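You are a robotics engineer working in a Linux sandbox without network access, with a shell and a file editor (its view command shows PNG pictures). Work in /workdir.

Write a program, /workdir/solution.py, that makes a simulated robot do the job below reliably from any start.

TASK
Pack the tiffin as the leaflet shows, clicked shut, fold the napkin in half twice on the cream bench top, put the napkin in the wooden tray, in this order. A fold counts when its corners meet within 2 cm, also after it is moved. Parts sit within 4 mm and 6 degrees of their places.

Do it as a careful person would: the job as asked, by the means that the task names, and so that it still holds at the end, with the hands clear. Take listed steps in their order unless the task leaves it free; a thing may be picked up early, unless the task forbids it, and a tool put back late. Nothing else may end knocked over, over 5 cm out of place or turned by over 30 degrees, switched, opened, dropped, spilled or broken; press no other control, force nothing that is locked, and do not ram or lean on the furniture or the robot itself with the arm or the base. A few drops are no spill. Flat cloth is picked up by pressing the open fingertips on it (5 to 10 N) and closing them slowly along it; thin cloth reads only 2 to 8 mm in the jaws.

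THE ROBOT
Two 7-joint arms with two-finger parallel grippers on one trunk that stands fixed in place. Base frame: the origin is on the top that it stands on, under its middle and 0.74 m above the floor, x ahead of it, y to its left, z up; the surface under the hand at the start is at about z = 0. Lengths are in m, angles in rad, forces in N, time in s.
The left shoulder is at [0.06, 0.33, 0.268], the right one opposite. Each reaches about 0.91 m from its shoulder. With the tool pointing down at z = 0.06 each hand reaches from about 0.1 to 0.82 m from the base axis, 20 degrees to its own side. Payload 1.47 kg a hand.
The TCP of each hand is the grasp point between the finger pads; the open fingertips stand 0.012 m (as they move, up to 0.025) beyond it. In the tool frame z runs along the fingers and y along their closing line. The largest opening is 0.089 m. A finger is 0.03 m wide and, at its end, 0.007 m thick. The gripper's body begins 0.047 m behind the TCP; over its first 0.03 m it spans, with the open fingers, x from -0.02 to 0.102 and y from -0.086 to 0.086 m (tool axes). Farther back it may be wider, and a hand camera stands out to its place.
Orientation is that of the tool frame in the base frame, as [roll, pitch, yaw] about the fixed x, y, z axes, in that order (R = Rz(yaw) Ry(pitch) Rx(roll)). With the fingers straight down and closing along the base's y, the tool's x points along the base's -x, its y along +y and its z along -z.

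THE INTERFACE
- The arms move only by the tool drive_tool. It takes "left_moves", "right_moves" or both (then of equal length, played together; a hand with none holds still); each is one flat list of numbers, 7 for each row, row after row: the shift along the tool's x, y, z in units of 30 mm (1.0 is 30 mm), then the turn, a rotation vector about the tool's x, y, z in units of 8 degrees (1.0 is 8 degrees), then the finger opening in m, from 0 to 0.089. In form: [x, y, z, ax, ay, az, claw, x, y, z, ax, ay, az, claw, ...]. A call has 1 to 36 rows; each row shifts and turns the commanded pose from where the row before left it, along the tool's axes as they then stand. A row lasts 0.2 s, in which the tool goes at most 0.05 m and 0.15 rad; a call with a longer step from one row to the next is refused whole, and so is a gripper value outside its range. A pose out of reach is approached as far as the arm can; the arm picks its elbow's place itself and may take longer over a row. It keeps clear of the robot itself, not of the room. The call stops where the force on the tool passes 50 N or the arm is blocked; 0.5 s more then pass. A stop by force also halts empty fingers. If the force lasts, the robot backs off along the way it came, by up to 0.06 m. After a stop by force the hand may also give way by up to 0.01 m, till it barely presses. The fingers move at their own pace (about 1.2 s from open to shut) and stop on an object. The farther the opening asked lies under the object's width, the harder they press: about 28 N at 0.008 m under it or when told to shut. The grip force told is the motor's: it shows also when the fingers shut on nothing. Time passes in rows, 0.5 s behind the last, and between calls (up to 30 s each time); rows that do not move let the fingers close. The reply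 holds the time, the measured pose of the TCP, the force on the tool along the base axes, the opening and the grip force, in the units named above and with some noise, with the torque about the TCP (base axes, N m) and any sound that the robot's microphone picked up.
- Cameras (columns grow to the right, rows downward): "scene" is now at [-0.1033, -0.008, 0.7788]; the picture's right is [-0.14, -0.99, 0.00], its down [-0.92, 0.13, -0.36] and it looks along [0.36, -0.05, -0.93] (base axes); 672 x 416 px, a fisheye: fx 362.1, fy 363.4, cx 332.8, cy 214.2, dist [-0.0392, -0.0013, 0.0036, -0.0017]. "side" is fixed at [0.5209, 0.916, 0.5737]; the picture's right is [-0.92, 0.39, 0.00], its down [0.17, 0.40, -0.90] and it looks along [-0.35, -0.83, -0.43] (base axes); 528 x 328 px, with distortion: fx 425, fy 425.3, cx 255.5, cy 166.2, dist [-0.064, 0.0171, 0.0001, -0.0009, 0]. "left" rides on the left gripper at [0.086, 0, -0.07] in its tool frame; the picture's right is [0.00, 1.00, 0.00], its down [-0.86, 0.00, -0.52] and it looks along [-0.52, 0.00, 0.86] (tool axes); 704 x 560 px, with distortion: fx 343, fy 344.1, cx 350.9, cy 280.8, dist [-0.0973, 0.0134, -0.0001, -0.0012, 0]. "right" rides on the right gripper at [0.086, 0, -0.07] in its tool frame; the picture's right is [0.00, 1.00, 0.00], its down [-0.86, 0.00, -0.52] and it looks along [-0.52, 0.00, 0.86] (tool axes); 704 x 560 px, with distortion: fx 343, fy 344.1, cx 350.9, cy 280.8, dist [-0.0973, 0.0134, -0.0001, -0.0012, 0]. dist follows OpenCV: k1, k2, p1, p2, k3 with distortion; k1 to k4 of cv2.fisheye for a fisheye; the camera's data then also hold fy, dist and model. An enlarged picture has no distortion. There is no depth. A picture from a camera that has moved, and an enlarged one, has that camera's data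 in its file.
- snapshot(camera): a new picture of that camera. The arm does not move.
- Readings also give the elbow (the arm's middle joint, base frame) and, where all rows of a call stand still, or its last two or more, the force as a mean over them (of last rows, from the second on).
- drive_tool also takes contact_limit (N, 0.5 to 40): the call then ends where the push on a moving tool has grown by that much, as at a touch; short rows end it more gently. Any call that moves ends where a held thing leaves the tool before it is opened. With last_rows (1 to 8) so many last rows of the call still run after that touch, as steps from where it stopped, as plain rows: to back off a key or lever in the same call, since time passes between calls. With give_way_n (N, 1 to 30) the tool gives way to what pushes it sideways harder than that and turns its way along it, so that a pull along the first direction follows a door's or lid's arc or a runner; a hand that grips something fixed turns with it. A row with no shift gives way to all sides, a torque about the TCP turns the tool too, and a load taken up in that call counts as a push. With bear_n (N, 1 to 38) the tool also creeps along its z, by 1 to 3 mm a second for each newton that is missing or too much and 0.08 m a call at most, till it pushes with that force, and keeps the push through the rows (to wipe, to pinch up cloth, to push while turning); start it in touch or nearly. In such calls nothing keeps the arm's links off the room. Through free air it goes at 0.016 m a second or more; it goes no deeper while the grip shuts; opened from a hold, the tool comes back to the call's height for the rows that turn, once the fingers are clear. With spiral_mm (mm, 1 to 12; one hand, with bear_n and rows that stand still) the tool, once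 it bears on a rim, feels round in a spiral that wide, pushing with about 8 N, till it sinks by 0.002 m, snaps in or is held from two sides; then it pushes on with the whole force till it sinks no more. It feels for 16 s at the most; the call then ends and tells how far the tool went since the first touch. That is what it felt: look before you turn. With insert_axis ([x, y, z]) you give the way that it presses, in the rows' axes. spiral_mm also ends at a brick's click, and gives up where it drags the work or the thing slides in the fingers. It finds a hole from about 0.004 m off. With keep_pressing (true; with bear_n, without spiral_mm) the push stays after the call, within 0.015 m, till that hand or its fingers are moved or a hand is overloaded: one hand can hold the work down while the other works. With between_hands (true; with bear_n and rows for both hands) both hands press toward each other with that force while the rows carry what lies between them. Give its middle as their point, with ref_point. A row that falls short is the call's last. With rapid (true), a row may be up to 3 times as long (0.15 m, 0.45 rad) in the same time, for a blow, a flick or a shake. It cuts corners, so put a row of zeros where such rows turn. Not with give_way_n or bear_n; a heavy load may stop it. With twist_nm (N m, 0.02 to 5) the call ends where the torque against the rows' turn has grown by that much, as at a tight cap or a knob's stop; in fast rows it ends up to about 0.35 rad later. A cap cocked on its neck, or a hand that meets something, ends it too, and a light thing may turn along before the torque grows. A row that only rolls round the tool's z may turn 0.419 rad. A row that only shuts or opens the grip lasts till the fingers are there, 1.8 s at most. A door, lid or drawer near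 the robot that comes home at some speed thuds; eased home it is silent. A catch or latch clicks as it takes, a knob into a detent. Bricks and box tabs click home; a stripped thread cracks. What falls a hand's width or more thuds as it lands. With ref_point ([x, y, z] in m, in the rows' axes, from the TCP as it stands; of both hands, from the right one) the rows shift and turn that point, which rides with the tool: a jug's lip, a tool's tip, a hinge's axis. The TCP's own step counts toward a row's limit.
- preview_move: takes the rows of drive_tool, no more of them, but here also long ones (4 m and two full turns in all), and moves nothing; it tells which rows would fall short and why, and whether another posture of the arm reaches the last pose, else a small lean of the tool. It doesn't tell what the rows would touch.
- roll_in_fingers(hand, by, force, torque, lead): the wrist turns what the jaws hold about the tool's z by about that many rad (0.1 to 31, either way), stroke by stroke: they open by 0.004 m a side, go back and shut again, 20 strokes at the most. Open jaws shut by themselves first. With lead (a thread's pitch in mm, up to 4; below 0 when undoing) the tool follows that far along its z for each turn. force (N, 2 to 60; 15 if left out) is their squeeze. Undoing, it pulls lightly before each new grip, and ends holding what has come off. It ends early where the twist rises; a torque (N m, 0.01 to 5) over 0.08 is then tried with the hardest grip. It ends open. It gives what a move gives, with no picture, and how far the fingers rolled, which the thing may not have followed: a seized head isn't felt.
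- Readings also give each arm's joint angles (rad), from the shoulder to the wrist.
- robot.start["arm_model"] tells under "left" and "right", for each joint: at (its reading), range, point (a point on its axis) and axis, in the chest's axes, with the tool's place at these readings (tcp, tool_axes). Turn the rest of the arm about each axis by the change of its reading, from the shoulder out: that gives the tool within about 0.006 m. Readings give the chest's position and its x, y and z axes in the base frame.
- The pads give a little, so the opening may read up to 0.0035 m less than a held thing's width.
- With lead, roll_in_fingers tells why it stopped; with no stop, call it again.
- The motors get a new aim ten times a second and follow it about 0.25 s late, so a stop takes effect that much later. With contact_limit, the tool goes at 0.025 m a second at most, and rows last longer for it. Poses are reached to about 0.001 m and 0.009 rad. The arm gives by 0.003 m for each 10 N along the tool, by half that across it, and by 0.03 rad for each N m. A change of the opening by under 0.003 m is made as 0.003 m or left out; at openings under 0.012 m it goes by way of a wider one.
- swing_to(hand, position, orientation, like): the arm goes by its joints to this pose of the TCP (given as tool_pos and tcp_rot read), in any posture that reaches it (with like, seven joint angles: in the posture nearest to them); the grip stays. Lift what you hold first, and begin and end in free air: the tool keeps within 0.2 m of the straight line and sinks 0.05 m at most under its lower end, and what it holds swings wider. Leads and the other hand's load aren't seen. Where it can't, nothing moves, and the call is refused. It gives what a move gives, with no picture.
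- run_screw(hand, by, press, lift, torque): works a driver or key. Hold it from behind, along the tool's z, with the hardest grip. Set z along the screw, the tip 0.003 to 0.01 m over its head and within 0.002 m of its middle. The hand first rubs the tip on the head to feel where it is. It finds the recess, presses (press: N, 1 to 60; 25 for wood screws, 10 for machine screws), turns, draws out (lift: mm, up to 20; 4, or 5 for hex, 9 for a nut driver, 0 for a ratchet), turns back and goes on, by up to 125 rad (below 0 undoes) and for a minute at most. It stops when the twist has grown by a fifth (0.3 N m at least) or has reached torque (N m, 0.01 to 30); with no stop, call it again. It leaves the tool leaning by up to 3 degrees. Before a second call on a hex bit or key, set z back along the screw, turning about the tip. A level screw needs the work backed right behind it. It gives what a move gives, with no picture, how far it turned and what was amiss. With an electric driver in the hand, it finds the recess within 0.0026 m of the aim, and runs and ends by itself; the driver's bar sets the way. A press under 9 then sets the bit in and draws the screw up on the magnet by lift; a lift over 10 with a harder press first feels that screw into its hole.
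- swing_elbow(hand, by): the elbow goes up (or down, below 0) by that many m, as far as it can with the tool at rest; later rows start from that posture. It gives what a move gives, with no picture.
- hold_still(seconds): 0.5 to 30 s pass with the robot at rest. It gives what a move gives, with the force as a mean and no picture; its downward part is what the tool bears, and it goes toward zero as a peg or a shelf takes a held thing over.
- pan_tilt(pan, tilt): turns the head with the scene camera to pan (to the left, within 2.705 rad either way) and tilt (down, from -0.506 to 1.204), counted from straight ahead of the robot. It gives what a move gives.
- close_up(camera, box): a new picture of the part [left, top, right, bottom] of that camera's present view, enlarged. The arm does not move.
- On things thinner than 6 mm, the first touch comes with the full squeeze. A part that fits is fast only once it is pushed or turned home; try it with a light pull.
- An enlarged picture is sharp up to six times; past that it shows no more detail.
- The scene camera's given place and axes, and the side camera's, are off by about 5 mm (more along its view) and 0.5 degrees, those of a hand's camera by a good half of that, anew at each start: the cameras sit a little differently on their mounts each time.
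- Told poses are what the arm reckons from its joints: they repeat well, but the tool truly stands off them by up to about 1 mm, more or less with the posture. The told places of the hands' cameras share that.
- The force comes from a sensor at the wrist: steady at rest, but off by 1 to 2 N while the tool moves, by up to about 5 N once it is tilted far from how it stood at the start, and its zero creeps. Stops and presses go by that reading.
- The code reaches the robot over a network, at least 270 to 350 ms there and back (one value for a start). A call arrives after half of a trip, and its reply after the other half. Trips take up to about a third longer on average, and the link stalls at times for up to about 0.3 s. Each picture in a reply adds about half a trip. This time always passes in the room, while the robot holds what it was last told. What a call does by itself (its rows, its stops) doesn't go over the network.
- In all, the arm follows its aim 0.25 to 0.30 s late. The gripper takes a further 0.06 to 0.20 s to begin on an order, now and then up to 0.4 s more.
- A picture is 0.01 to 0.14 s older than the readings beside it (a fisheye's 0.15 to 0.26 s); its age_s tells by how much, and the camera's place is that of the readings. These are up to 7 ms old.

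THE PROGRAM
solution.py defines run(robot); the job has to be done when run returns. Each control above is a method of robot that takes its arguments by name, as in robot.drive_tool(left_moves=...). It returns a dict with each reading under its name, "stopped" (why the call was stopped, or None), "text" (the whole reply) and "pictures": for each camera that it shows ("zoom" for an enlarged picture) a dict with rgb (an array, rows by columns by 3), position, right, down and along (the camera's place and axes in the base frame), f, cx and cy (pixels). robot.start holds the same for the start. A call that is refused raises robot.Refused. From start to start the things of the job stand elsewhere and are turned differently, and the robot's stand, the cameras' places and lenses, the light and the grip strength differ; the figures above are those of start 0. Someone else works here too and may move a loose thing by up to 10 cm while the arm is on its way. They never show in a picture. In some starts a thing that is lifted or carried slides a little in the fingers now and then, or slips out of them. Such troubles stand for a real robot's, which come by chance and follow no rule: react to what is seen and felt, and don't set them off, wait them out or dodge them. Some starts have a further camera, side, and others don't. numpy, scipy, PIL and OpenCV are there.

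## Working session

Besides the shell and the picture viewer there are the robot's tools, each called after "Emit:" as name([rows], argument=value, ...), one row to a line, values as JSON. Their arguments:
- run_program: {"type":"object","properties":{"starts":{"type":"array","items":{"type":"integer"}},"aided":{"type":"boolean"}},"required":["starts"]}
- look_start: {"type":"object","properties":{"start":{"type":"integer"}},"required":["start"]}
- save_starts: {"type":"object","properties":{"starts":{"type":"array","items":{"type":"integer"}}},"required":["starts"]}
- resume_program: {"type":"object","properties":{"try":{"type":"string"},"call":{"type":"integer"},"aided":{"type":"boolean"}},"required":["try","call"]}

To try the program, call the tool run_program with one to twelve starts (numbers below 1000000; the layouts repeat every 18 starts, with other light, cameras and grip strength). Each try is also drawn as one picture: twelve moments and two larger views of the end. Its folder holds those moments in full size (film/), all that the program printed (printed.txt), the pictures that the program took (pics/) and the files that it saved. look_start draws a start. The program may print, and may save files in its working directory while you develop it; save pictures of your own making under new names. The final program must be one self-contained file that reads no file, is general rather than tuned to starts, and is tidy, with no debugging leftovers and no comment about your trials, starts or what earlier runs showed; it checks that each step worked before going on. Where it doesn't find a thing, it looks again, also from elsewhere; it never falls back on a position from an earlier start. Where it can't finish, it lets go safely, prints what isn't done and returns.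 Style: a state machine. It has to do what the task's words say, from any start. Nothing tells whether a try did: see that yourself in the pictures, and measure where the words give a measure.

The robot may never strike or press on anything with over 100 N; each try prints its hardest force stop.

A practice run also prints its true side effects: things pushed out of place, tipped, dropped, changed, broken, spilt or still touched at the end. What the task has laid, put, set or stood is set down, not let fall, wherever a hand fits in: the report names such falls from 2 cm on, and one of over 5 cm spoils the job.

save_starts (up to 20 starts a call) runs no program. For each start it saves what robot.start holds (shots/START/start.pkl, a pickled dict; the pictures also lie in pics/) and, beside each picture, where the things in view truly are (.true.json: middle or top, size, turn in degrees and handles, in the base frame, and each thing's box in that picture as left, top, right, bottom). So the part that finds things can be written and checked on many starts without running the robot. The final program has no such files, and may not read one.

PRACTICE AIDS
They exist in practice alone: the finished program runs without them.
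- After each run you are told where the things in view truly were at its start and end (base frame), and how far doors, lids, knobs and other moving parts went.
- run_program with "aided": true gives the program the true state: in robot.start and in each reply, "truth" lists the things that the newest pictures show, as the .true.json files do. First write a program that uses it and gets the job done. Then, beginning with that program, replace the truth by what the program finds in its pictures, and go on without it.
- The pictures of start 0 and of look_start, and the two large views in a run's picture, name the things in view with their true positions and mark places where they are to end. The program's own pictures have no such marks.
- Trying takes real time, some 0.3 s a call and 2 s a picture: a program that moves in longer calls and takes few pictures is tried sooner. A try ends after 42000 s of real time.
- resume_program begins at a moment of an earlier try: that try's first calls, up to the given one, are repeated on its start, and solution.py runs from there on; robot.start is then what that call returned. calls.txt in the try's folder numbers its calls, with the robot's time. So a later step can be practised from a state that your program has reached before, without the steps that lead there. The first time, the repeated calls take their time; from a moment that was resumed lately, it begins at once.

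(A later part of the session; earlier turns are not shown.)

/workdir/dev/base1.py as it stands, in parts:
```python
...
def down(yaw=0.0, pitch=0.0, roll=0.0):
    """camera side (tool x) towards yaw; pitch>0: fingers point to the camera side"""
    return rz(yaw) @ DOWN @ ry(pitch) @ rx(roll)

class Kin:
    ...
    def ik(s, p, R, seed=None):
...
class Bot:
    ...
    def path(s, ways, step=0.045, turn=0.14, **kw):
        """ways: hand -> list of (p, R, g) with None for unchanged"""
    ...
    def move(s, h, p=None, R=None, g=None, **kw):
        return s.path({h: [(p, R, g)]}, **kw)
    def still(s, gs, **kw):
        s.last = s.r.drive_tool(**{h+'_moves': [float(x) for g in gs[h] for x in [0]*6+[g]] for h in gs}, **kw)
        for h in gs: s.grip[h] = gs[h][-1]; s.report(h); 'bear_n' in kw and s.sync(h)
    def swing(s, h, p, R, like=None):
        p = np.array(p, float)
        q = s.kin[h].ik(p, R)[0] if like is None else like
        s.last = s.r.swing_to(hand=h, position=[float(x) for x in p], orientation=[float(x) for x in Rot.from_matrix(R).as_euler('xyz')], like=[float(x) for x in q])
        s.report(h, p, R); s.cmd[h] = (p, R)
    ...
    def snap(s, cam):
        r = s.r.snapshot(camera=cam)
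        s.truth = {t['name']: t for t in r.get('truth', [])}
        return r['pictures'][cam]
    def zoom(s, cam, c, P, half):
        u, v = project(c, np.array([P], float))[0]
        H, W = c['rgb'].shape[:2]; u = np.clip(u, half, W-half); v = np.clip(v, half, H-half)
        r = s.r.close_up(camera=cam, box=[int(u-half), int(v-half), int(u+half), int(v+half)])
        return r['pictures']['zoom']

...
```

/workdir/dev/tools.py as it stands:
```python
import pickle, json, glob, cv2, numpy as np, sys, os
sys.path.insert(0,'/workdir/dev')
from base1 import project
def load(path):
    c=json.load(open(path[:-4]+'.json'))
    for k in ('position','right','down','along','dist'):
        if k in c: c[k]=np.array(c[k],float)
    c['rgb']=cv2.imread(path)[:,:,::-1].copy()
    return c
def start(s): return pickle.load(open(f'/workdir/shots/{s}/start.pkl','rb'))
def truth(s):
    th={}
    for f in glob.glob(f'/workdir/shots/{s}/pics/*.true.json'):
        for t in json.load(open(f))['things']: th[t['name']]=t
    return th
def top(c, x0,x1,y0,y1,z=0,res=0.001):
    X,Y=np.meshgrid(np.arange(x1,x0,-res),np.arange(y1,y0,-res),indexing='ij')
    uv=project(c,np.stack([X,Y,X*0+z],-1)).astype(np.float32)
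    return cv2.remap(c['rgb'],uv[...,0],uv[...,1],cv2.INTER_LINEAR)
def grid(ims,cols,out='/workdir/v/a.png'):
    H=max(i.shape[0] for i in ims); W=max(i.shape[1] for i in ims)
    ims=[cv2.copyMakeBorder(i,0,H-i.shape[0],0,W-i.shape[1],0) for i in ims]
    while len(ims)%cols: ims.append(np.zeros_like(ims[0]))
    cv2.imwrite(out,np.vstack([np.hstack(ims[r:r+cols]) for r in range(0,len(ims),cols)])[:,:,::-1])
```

View /workdir/start0/pics/000_scene.png

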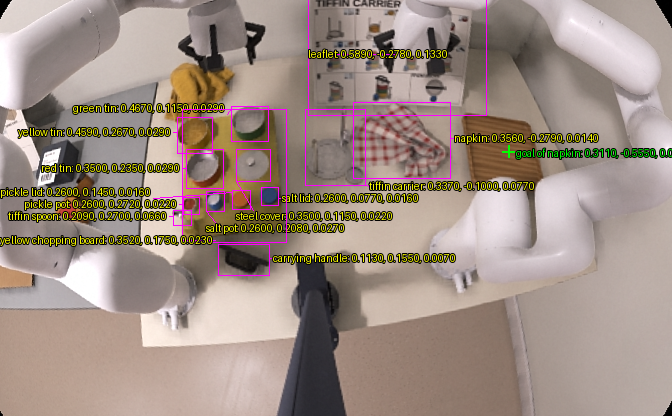

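```bash
cd /workdir && python3 -c "
import sys; sys.path.insert(0,'dev')
from tools import *
for s in (0,3):
    t=truth(s)
    for k,v in t.items():
        print(s,json.dumps(v))
print(json.load(open(glob.glob('shots/0/pics/*scene.true.json')[0])).keys())
"; ls runs/002_start0/pics runs/003_start0/pics; ls v
```

```text
0 {"name": "tiffin carrier", "centre": [0.337, -0.1, 0.077], "size": [0.138, 0.16, 0.153], "yaw": -47.0, "tilt": 0, "foot_top_z": [0.0, 0.153], "box": [-23, -28, 208, 152]}
0 {"name": "yellow tin", "centre": [0.459, 0.267, 0.029], "size": [0.087, 0.087, 0.04], "yaw": -85.0, "tilt": 0, "foot_top_z": [0.009, 0.049], "box": [457, 145, 561, 244]}
0 {"name": "green tin", "centre": [0.467, 0.115, 0.029], "size": [0.087, 0.087, 0.04], "yaw": -90.0, "tilt": 0, "foot_top_z": [0.009, 0.049], "box": [303, 152, 397, 250]}
0 {"name": "red tin", "centre": [0.35, 0.235, 0.029], "size": [0.087, 0.087, 0.04], "yaw": -90.0, "tilt": 0, "foot_top_z": [0.009, 0.049], "box": [436, -2, 562, 127]}
0 {"name": "pickle pot", "centre": [0.26, 0.272, 0.022], "size": [0.036, 0.036, 0.025], "yaw": -90.0, "tilt": 0, "foot_top_z": [0.009, 0.034]}
0 {"name": "steel cover", "centre": [0.35, 0.115, 0.022], "size": [0.086, 0.086, 0.026], "yaw": -90.0, "tilt": 0, "foot_top_z": [0.009, 0.035], "box": [299, 6, 402, 117]}
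0 {"name": "tiffin spoon", "centre": [0.209, 0.27, 0.066], "size": [0.027, 0.01, 0.107], "yaw": -90.0, "tilt": 2, "foot_top_z": [0.013, 0.12]}
0 {"name": "salt pot", "centre": [0.26, 0.208, 0.027], "size": [0.036, 0.036, 0.036], "yaw": -90.0, "tilt": 0, "foot_top_z": [0.009, 0.045]}
0 {"name": "pickle lid", "centre": [0.26, 0.145, 0.016], "size": [0.042, 0.042, 0.013], "yaw": 90.0, "tilt": 0, "foot_top_z": [0.009, 0.022], "box": [379, -32, 396, -30]}
0 {"name": "carrying handle", "centre": [0.113, 0.155, 0.007], "size": [0.122, 0.018, 0.043], "yaw": -118.0, "tilt": 99, "foot_top_z": [-0.005, 0.02]}
0 {"name": "salt lid", "centre": [0.26, 0.077, 0.016], "size": [0.042, 0.042, 0.013], "yaw": 90.0, "tilt": 0, "foot_top_z": [0.009, 0.022], "box": [294, -32, 310, -31]}
0 {"name": "napkin", "centre": [0.356, -0.279, 0.014], "corners": [[0.316, -0.133, 0.001], [0.316, -0.388, 0.006], [0.498, -0.3, 0.0], [0.415, -0.148, 0.003]], "top_z": 0.049, "own_corners": [[0.338, -0.331, 0.001], [0.257, -0.278, 0.03], [0.316, -0.133, 0.001], [0.498, -0.3, 0.0]], "lies_open": 0.4, "box": [-26, 21, 101, 225]}
0 {"name": "cream bench top", "top": [0.332, -0.175, 0.0], "size": [1.18, 0.78], "yaw": 90.0}
0 {"name": "napkin tray", "top": [0.311, -0.555, 0.005], "size": [0.216, 0.216], "yaw": -101.0}
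0 {"name": "leaflet", "centre": [0.589, -0.278, 0.133], "size": [0.42, 0.193, 0.265], "yaw": -95.0, "tilt": 0, "foot_top_z": [0.0, 0.266], "box": [-26, 213, 221, 564]}
0 {"name": "yellow chopping board", "centre": [0.352, 0.175, 0.023], "size": [0.25, 0.34, 0.045], "yaw": -90.0, "tilt": 0, "foot_top_z": [0.0, 0.045], "box": [261, -31, 590, 246]}
3 {"name": "tiffin carrier", "centre": [0.334, 0.198, 0.077], "size": [0.138, 0.16, 0.153], "yaw": -71.0, "tilt": 0, "foot_top_z": [0.0, 0.153], "box": [-26, 323, 54, 435]}
3 {"name": "yellow tin", "centre": [0.467, 0.535, 0.029], "size": [0.087, 0.087, 0.04], "yaw": -90.0, "tilt": 0, "foot_top_z": [0.009, 0.049], "box": [204, 422, 255, 475]}
3 {"name": "green tin", "centre": [0.467, 0.415, 0.029], "size": [0.087, 0.087, 0.04], "yaw": -90.0, "tilt": 0, "foot_top_z": [0.009, 0.049], "box": [114, 417, 140, 454]}
3 {"name": "red tin", "centre": [0.35, 0.535, 0.029], "size": [0.087, 0.087, 0.04], "yaw": -90.0, "tilt": 0, "foot_top_z": [0.009, 0.049], "box": [216, 367, 242, 428]}
3 {"name": "pickle pot", "centre": [0.26, 0.572, 0.022], "size": [0.036, 0.036, 0.025], "yaw": -90.0, "tilt": 0, "foot_top_z": [0.009, 0.034], "box": [203, 326, 238, 361]}
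3 {"name": "steel cover", "centre": [0.35, 0.415, 0.022], "size": [0.086, 0.086, 0.026], "yaw": -90.0, "tilt": 0, "foot_top_z": [0.009, 0.035], "box": [97, 361, 158, 406]}
3 {"name": "tiffin spoon", "centre": [0.209, 0.57, 0.066], "size": [0.027, 0.01, 0.107], "yaw": -90.0, "tilt": 2, "foot_top_z": [0.013, 0.12], "box": [162, 316, 209, 372]}
3 {"name": "salt pot", "centre": [0.26, 0.508, 0.027], "size": [0.036, 0.036, 0.036], "yaw": -90.0, "tilt": 0, "foot_top_z": [0.009, 0.045], "box": [146, 324, 187, 366]}
3 {"name": "pickle lid", "centre": [0.26, 0.445, 0.016], "size": [0.042, 0.042, 0.013], "yaw": 90.0, "tilt": 0, "foot_top_z": [0.009, 0.022], "box": [107, 320, 144, 353]}
3 {"name": "carrying handle", "centre": [0.138, 0.514, 0.007], "size": [0.122, 0.018, 0.043], "yaw": -94.0, "tilt": 99, "foot_top_z": [-0.005, 0.02], "box": [96, 226, 211, 272]}
3 {"name": "salt lid", "centre": [0.26, 0.377, 0.016], "size": [0.042, 0.042, 0.013], "yaw": 90.0, "tilt": 0, "foot_top_z": [0.009, 0.022], "box": [58, 320, 96, 351]}
3 {"name": "napkin", "centre": [0.355, 0.02, 0.015], "corners": [[0.313, 0.161, 0.019], [0.316, -0.088, 0.005], [0.499, -0.002, 0.0], [0.411, 0.143, 0.012]], "top_z": 0.049, "own_corners": [[0.338, -0.031, 0.001], [0.256, 0.022, 0.03], [0.313, 0.161, 0.019], [0.499, -0.002, 0.0]], "lies_open": 0.39, "box": [-23, 391, -6, 419]}
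3 {"name": "cream bench top", "top": [0.332, 0.125, 0.0], "size": [1.18, 0.78], "yaw": 90.0}
3 {"name": "napkin tray", "top": [0.329, -0.225, 0.005], "size": [0.216, 0.216], "yaw": -90.0}
3 {"name": "leaflet", "centre": [0.591, 0.012, 0.133], "size": [0.42, 0.193, 0.265], "yaw": -92.0, "tilt": 0, "foot_top_z": [0.0, 0.266], "box": [-21, 425, 96, 556]}
3 {"name": "red tape gun", "centre": [0.241, 0.939, 0.029], "size": [0.307, 0.125, 0.058], "yaw": 10.0, "tilt": 0, "foot_top_z": [0.0, 0.058], "handles": [[0.152, 0.906, 0.029]], "box": [466, 210, 585, 439]}
dict_keys(['time_s', 'things'])
runs/002_start0/pics:
000_left.json
000_left.png
000_right.json
000_right.png
000_scene.json
000_scene.png
000_side.json
000_side.png
004_scene.json
004_scene.png
005_zoom.json
005_zoom.png
007_right.json
007_right.png
008_zoom.json
008_zoom.png
009_zoom.json
009_zoom.png
011_zoom.json
011_zoom.png
012_zoom.json
012_zoom.png
013_zoom.json
013_zoom.png
014_zoom.json
014_zoom.png
015_zoom.json
015_zoom.png
016_zoom.json
016_zoom.png
017_zoom.json
017_zoom.png

runs/003_start0/pics:
000_left.json
000_left.png
000_right.json
000_right.png
000_scene.json
000_scene.png
000_side.json
000_side.png
002_right.json
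002_right.png
003_zoom.json
003_zoom.png
004_zoom.json
004_zoom.png
005_zoom.json
005_zoom.png
006_zoom.json
006_zoom.png
007_zoom.json
007_zoom.png
008_zoom.json
008_zoom.png
009_zoom.json
009_zoom.png
013_left.json
013_left.png
014_zoom.json
014_zoom.png
017_left.json
017_left.png
018_zoom.json
018_zoom.png
020_left.json
020_left.png
021_zoom.json
021_zoom.png
022_side.json
022_side.png
023_zoom.json
023_zoom.png
024_zoom.json
024_zoom.png
025_zoom.json
025_zoom.png
027_zoom.json
027_zoom.png
a.png
b.png
c.png
scenes0.png
scenes1.png
scenes2.png
```

```bash
cd /workdir && python3 dev/mont.py v/a.png 3 640 runs/003_start0/pics/00[2-9]*.png 2>&1 | tail -3; python3 dev/mont.py v/b.png 3 640 runs/003_start0/pics/01[3-9]*.png runs/003_start0/pics/02[0-7]*.png; cat dev/mont.py
```

```text
import sys,cv2,numpy as np,glob
# usage: mont.py out cols size [rot] files...
out=sys.argv[1]; cols=int(sys.argv[2]); size=int(sys.argv[3]); fs=sys.argv[4:]
rot=False
if fs[0]=='rot': rot=True; fs=fs[1:]
ims=[]
for f in fs:
    i=cv2.imread(f)
    if rot: i=i[::-1,::-1].copy()
    k=size/max(i.shape[:2]); i=cv2.resize(i,None,fx=k,fy=k,interpolation=cv2.INTER_AREA if k<1 else cv2.INTER_CUBIC)
    cv2.putText(i,f.split('/')[-1][:-4],(3,14),0,0.5,(0,255,0),1)
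    ims.append(i)
H=max(i.shape[0] for i in ims); W=max(i.shape[1] for i in ims)
ims=[cv2.copyMakeBorder(i,0,H-i.shape[0],0,W-i.shape[1],0) for i in ims]
while len(ims)%cols: ims.append(np.zeros_like(ims[0]))
cv2.imwrite(out,np.vstack([np.hstack(ims[r:r+cols]) for r in range(0,len(ims),cols)]))
```

View /workdir/v/a.png

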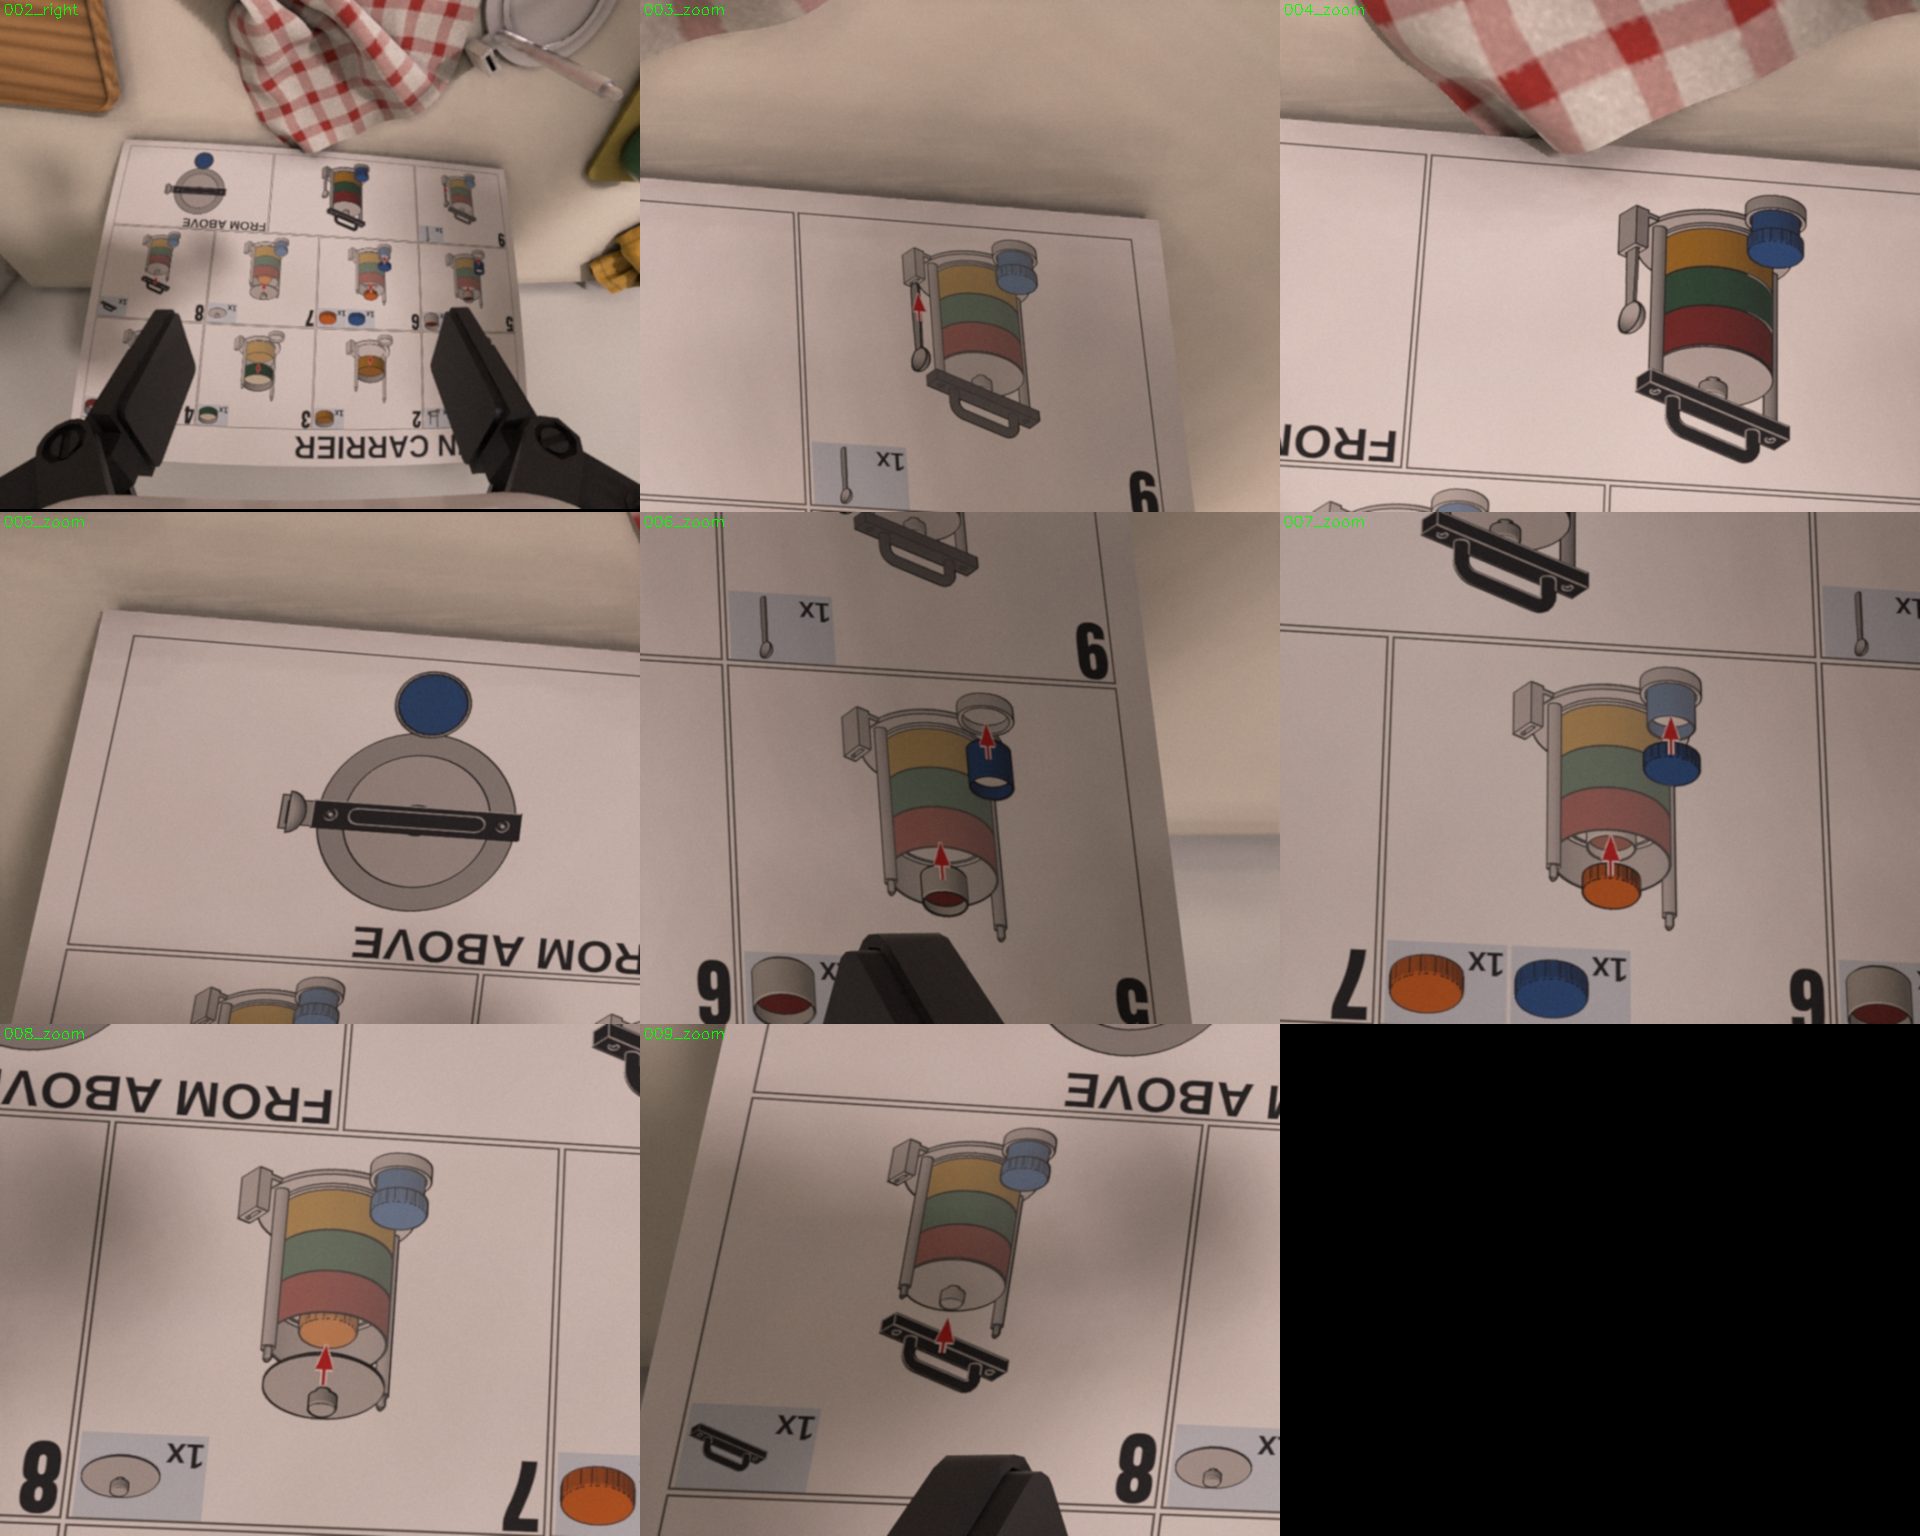

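View /workdir/v/b.png

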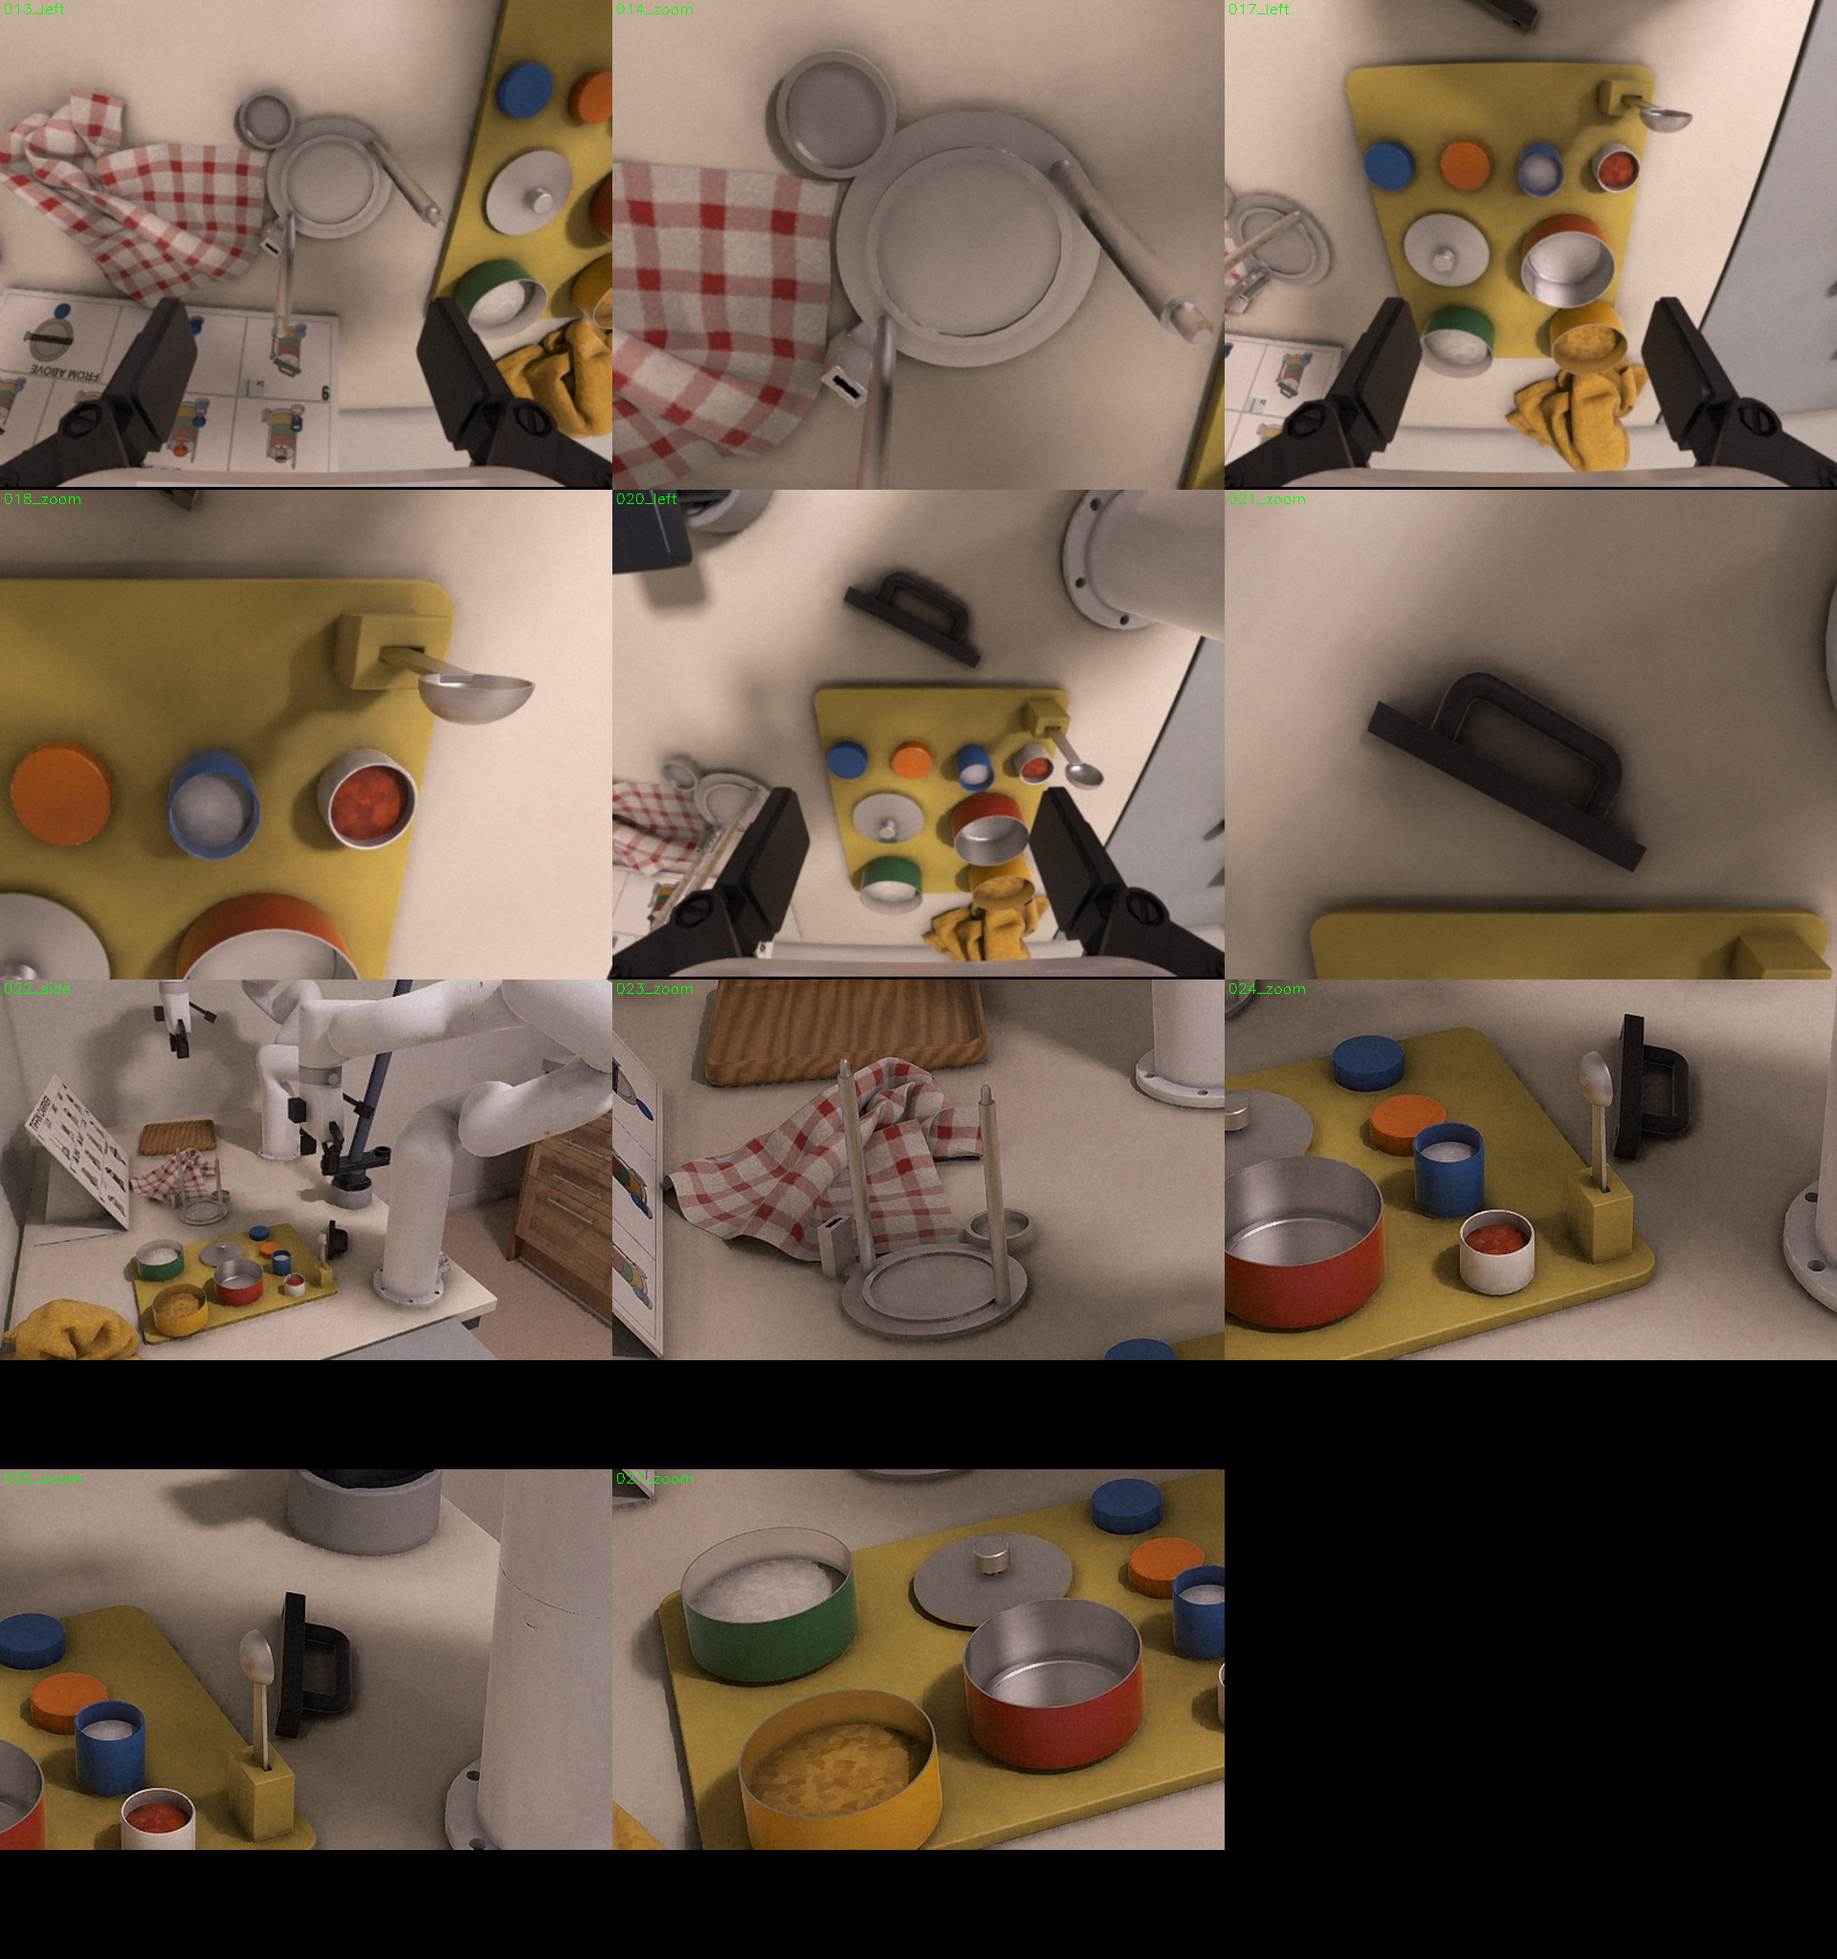

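```bash
cd /workdir && cat dev/base1.py > solution.py && cat >> solution.py <<'EOF'

CAM = np.array([0.086, 0, -0.07]); ALONG = np.array([-0.52, 0, 0.86])
def view(P, yaw, dist, lean):
    """camera on the yaw side of P, its ray to P leaning by lean from vertical"""
    R = down(yaw, (31*D - lean))
    c = np.array(P) + dist*np.array([np.sin(lean)*np.cos(yaw), np.sin(lean)*np.sin(yaw), np.cos(lean)])
    return c - R@CAM, R
def run(robot):
    b = Bot(robot)
    print(robot.start['arm_model']['left']['range'])
    C = np.array([0.345, -0.077, 0.03])
    b.move('right', [0.33, -0.5, 0.3])
    for yaw, lean, dist in ((170, 10, 0.3), (-150, 30, 0.32), (-90, 10, 0.3), (-30, 10, 0.3), (30, 15, 0.3), (80, 40, 0.36)):
        p, R = view(C, yaw*D, dist, lean*D)
        print(yaw, p, b.kin['left'].ik(p, R))
        try: b.swing('left', p, R)
        except robot.Refused as e: print(e); continue
        c = b.snap('left')
        b.zoom('left', c, C+[0,0,0.02], 130)
    p, R = view([0.33, 0.19, 0.02], -100*D, 0.33, 15*D)
    b.swing('left', p, R); b.snap('left')
    p, R = view([0.33, 0.19, 0.02], 20*D, 0.33, 15*D)
    b.swing('left', p, R); b.snap('left')
    b.swing('left', [0.35, 0.25, 0.2], down(-20*D)); c = b.snap('side'); b.zoom('side', c, [0.35, 0.25, 0.29], 100)
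    b.move('left', g=0.01); b.still({'left': [0.01]}); b.zoom('side', c, [0.35, 0.25, 0.29], 100); b.snap('left')
    b.swing('left', [0.35, 0.25, 0.2], down(70*D)); b.zoom('side', c, [0.35, 0.25, 0.29], 100)
    b.move('left', g=0.089); b.still({'left': [0.089]}); b.zoom('side', c, [0.35, 0.25, 0.29], 100)
EOF
```

```text
(no output)
```

Emit:
run_program(starts=[0], aided=true)

```text
start 0: the program ran to its end; ended at 46 s after 35 calls; force stops 0; side effects: none; picture: runs/013_start0/film.png
truly, at the start (base frame, m): tiffin carrier middle [0.337, -0.1, 0.077], turned -47.0 degrees; yellow tin middle [0.459, 0.267, 0.029], turned -85.0 degrees; green tin middle [0.467, 0.115, 0.029], turned -90.0 degrees; red tin middle [0.35, 0.235, 0.029], turned -90.0 degrees; pickle pot middle [0.26, 0.272, 0.022], turned -90.0 degrees; steel cover middle [0.35, 0.115, 0.022], turned -90.0 degrees; tiffin spoon middle [0.209, 0.27, 0.066], turned -90.0 degrees; salt pot middle [0.26, 0.208, 0.027], turned -90.0 degrees; pickle lid middle [0.26, 0.145, 0.016], turned 90.0 degrees; carrying handle middle [0.113, 0.155, 0.007], turned -118.0 degrees; salt lid middle [0.26, 0.077, 0.016], turned 90.0 degrees; napkin middle [0.356, -0.279, 0.014], its own corners [[0.338, -0.331, 0.001], [0.257, -0.278, 0.03], [0.316, -0.133, 0.001], [0.498, -0.3, 0.0]], 40% lying open; cream bench top top [0.332, -0.175, 0.0], turned 90.0 degrees; napkin tray top [0.311, -0.555, 0.005], turned -101.0 degrees; leaflet middle [0.589, -0.278, 0.133], turned -95.0 degrees; yellow chopping board middle [0.352, 0.175, 0.023], turned -90.0 degrees
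truly, at the end (base frame, m): tiffin carrier middle [0.337, -0.1, 0.077], turned -47.0 degrees; yellow tin middle [0.459, 0.267, 0.029], turned -85.0 degrees; green tin middle [0.467, 0.115, 0.029], turned -90.0 degrees; red tin middle [0.35, 0.235, 0.029], turned -90.0 degrees; pickle pot middle [0.26, 0.272, 0.022], turned -90.0 degrees; steel cover middle [0.35, 0.115, 0.022], turned -90.0 degrees; tiffin spoon middle [0.209, 0.27, 0.066], turned -90.0 degrees; salt pot middle [0.26, 0.208, 0.027], turned -90.0 degrees; pickle lid middle [0.26, 0.145, 0.016], turned 90.0 degrees; carrying handle middle [0.113, 0.155, 0.007], turned -118.0 degrees; salt lid middle [0.26, 0.077, 0.016], turned 90.0 degrees; napkin middle [0.356, -0.279, 0.014], its own corners [[0.338, -0.331, 0.001], [0.257, -0.278, 0.03], [0.316, -0.133, 0.001], [0.498, -0.3, 0.0]], 40% lying open; cream bench top top [0.332, -0.175, 0.0], turned 90.0 degrees; napkin tray top [0.311, -0.555, 0.005], turned -101.0 degrees; yellow chopping board middle [0.352, 0.175, 0.023], turned -90.0 degrees; wooden tray middle [0.311, -0.555, 0.011], turned -101.0 degrees
.0785  0.2299] err [-0.5 -1.   0.6] 0.009 F [0.0, 0.3, -0.1] w 0.0889 0.0 q [ 0.86  0.34 -0.01  1.59  0.22  1.52 -2.52] 
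-150 [ 0.2798 -0.1146  0.2356] (array([ 1.106 ,  0.0815, -0.0026,  1.9229,  0.0195,  1.1362, -1.5226]), np.float64(3.214618683989434e-06))
8 l [ 0.2796 -0.1145  0.2356] err [-0.2  0.1 -0. ] 0.003 F [0.0, 0.2, 0.0] w 0.0889 0.0 q [ 1.08  0.08  0.02  1.92  0.02  1.13 -1.52] 
-90 [ 0.345  -0.0739  0.2293] (array([ 0.8854, -0.0981, -0.0051,  2.2454,  0.3459,  0.7367, -0.9178]), np.float64(3.8481419514492e-07))
10 l [ 0.3455 -0.0737  0.2298] err [0.5 0.2 0.5] 0.009 F [0.5, -0.1, 0.3] w 0.0889 0.0 q [ 0.95 -0.1  -0.06  2.25  0.34  0.73 -0.91] 
-30 [ 0.3423 -0.0754  0.2293] (array([ 1.0074, -0.1216,  0.0058,  2.2847, -0.2736,  0.6702,  0.6785]), np.float64(4.950871629454982e-07))
14 l [ 0.3421 -0.0755  0.2287] err [-0.2 -0.1 -0.6] 0.006 F [-0.2, -0.1, 0.0] w 0.0889 0.0 q [ 0.96 -0.12  0.05  2.29 -0.27  0.66  0.68] 
30 [ 0.3574 -0.0699  0.2288] (array([ 1.0419,  0.0915,  0.0054,  1.9498, -0.3118,  1.1199,  1.7105]), np.float64(2.3627453448221034e-07))
17 l [ 0.3575 -0.0698  0.2287] err [ 0.1  0.1 -0.1] 0.005 F [0.0, 0.0, 0.1] w 0.0889 0.0 q [ 0.94  0.09  0.11  1.95 -0.32  1.12  1.72] 
80 [0.3685 0.0565 0.2501] (array([ 0.6617, -0.2619, -0.0055,  2.2723,  0.1577,  1.0632,  1.9806]), np.float64(4.985436310821922e-07))
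20 l [0.3683 0.0564 0.2499] err [-0.2 -0.1 -0.2] 0.003 F [0.2, -0.1, 0.2] w 0.0889 0.1 q [ 0.64 -0.26  0.02  2.27  0.17  1.06  1.97] 
26 l [0.3262 0.1682 0.2473] err [ 0.  -0.1 -0.5] 0.002 F [-0.2, -0.1, 0.2] w 0.0889 0.0 q [ 0.38 -0.63 -0.02  2.57  0.29  1.16 -1.49] 
30 l [0.3505 0.1979 0.2474] err [-0.2  0.4 -0.4] 0.004 F [0.3, 0.2, -0.1] w 0.0889 0.1 q [ 0.54 -0.69  0.02  2.64 -0.24  1.04  1.02] 
33 l [0.3497 0.2499 0.1999] err [-0.3 -0.1 -0.1] 0.005 F [0.2, -0.1, -0.1] w 0.0889 0.0 q [ 0.27 -0.57  0.    2.64  0.    1.07 -0.08] 
36 l [0.3497 0.2498 0.2   ] err [-0.3 -0.2  0. ] 0.005 F [0.3, -0.1, 0.2] w 0.0099 0.1 q [ 0.27 -0.57  0.    2.64  0.    1.07 -0.08] 
38 l [0.3497 0.2498 0.2   ]  F [0.2, 0.0, 0.0] w 0.0099 0.0 q [ 0.27 -0.57  0.    2.64  0.    1.07 -0.08] 
41 l [0.3501 0.2502 0.1996] err [ 0.1  0.2 -0.4] 0.005 F [0.3, -0.1, 0.0] w 0.0099 0.0 q [ 0.22 -0.57  0.04  2.64  0.02  1.07  1.46] 
44 l [0.3504 0.2502 0.2006] err [0.4 0.2 0.6] 0.004 F [0.2, 0.2, -0.3] w 0.0889 0.0 q [ 0.22 -0.57  0.04  2.64  0.03  1.07  1.47] 
45 l [0.3504 0.2502 0.2006]  F [0.1, 0.2, 0.0] w 0.0889 0.1 q [ 0.22 -0.57  0.04  2.64  0.03  1.07  1.47]
```

```bash
cd /workdir; head -3 runs/013_start0/printed.txt; ls runs/013_start0/pics/*.png; python3 dev/mont.py v/a.png 3 620 $(ls runs/013_start0/pics/*zoom.png | head -6);  python3 dev/mont.py v/b.png 2 700 $(ls runs/013_start0/pics/*zoom.png | tail -4)
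```

```text
[[-3.05433, 3.05433], [-2.02458, 2.05949], [-3.05433, 3.05433], [-0.05236, 3.15905], [-3.05433, 3.05433], [-1.65806, 3.10669], [-3.05433, 3.05433]]
3 r [ 0.3306 -0.4992  0.2999] err [ 0.6  0.8 -0.1] 0.001 F [0.1, 0.4, 0.3] w 0.0889 0.0 q [ 0.9  -1.16 -0.84  2.26 -0.77  1.79 -2.87] 
170 [ 0.3481 -0.0775  0.2293] (array([ 0.8502,  0.3293, -0.0045,  1.5971,  0.2267,  1.5087, -2.518 ]), np.float64(1.847466277106546e-07))
runs/013_start0/pics/000_left.png
runs/013_start0/pics/000_right.png
runs/013_start0/pics/000_scene.png
runs/013_start0/pics/000_side.png
runs/013_start0/pics/003_left.png
runs/013_start0/pics/004_zoom.png
runs/013_start0/pics/007_left.png
runs/013_start0/pics/008_zoom.png
runs/013_start0/pics/011_left.png
runs/013_start0/pics/012_zoom.png
runs/013_start0/pics/014_left.png
runs/013_start0/pics/015_zoom.png
runs/013_start0/pics/018_left.png
runs/013_start0/pics/019_zoom.png
runs/013_start0/pics/021_left.png
runs/013_start0/pics/022_zoom.png
runs/013_start0/pics/025_left.png
runs/013_start0/pics/027_left.png
runs/013_start0/pics/030_side.png
runs/013_start0/pics/031_zoom.png
runs/013_start0/pics/034_zoom.png
runs/013_start0/pics/035_left.png
runs/013_start0/pics/038_zoom.png
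runs/013_start0/pics/042_zoom.png
```

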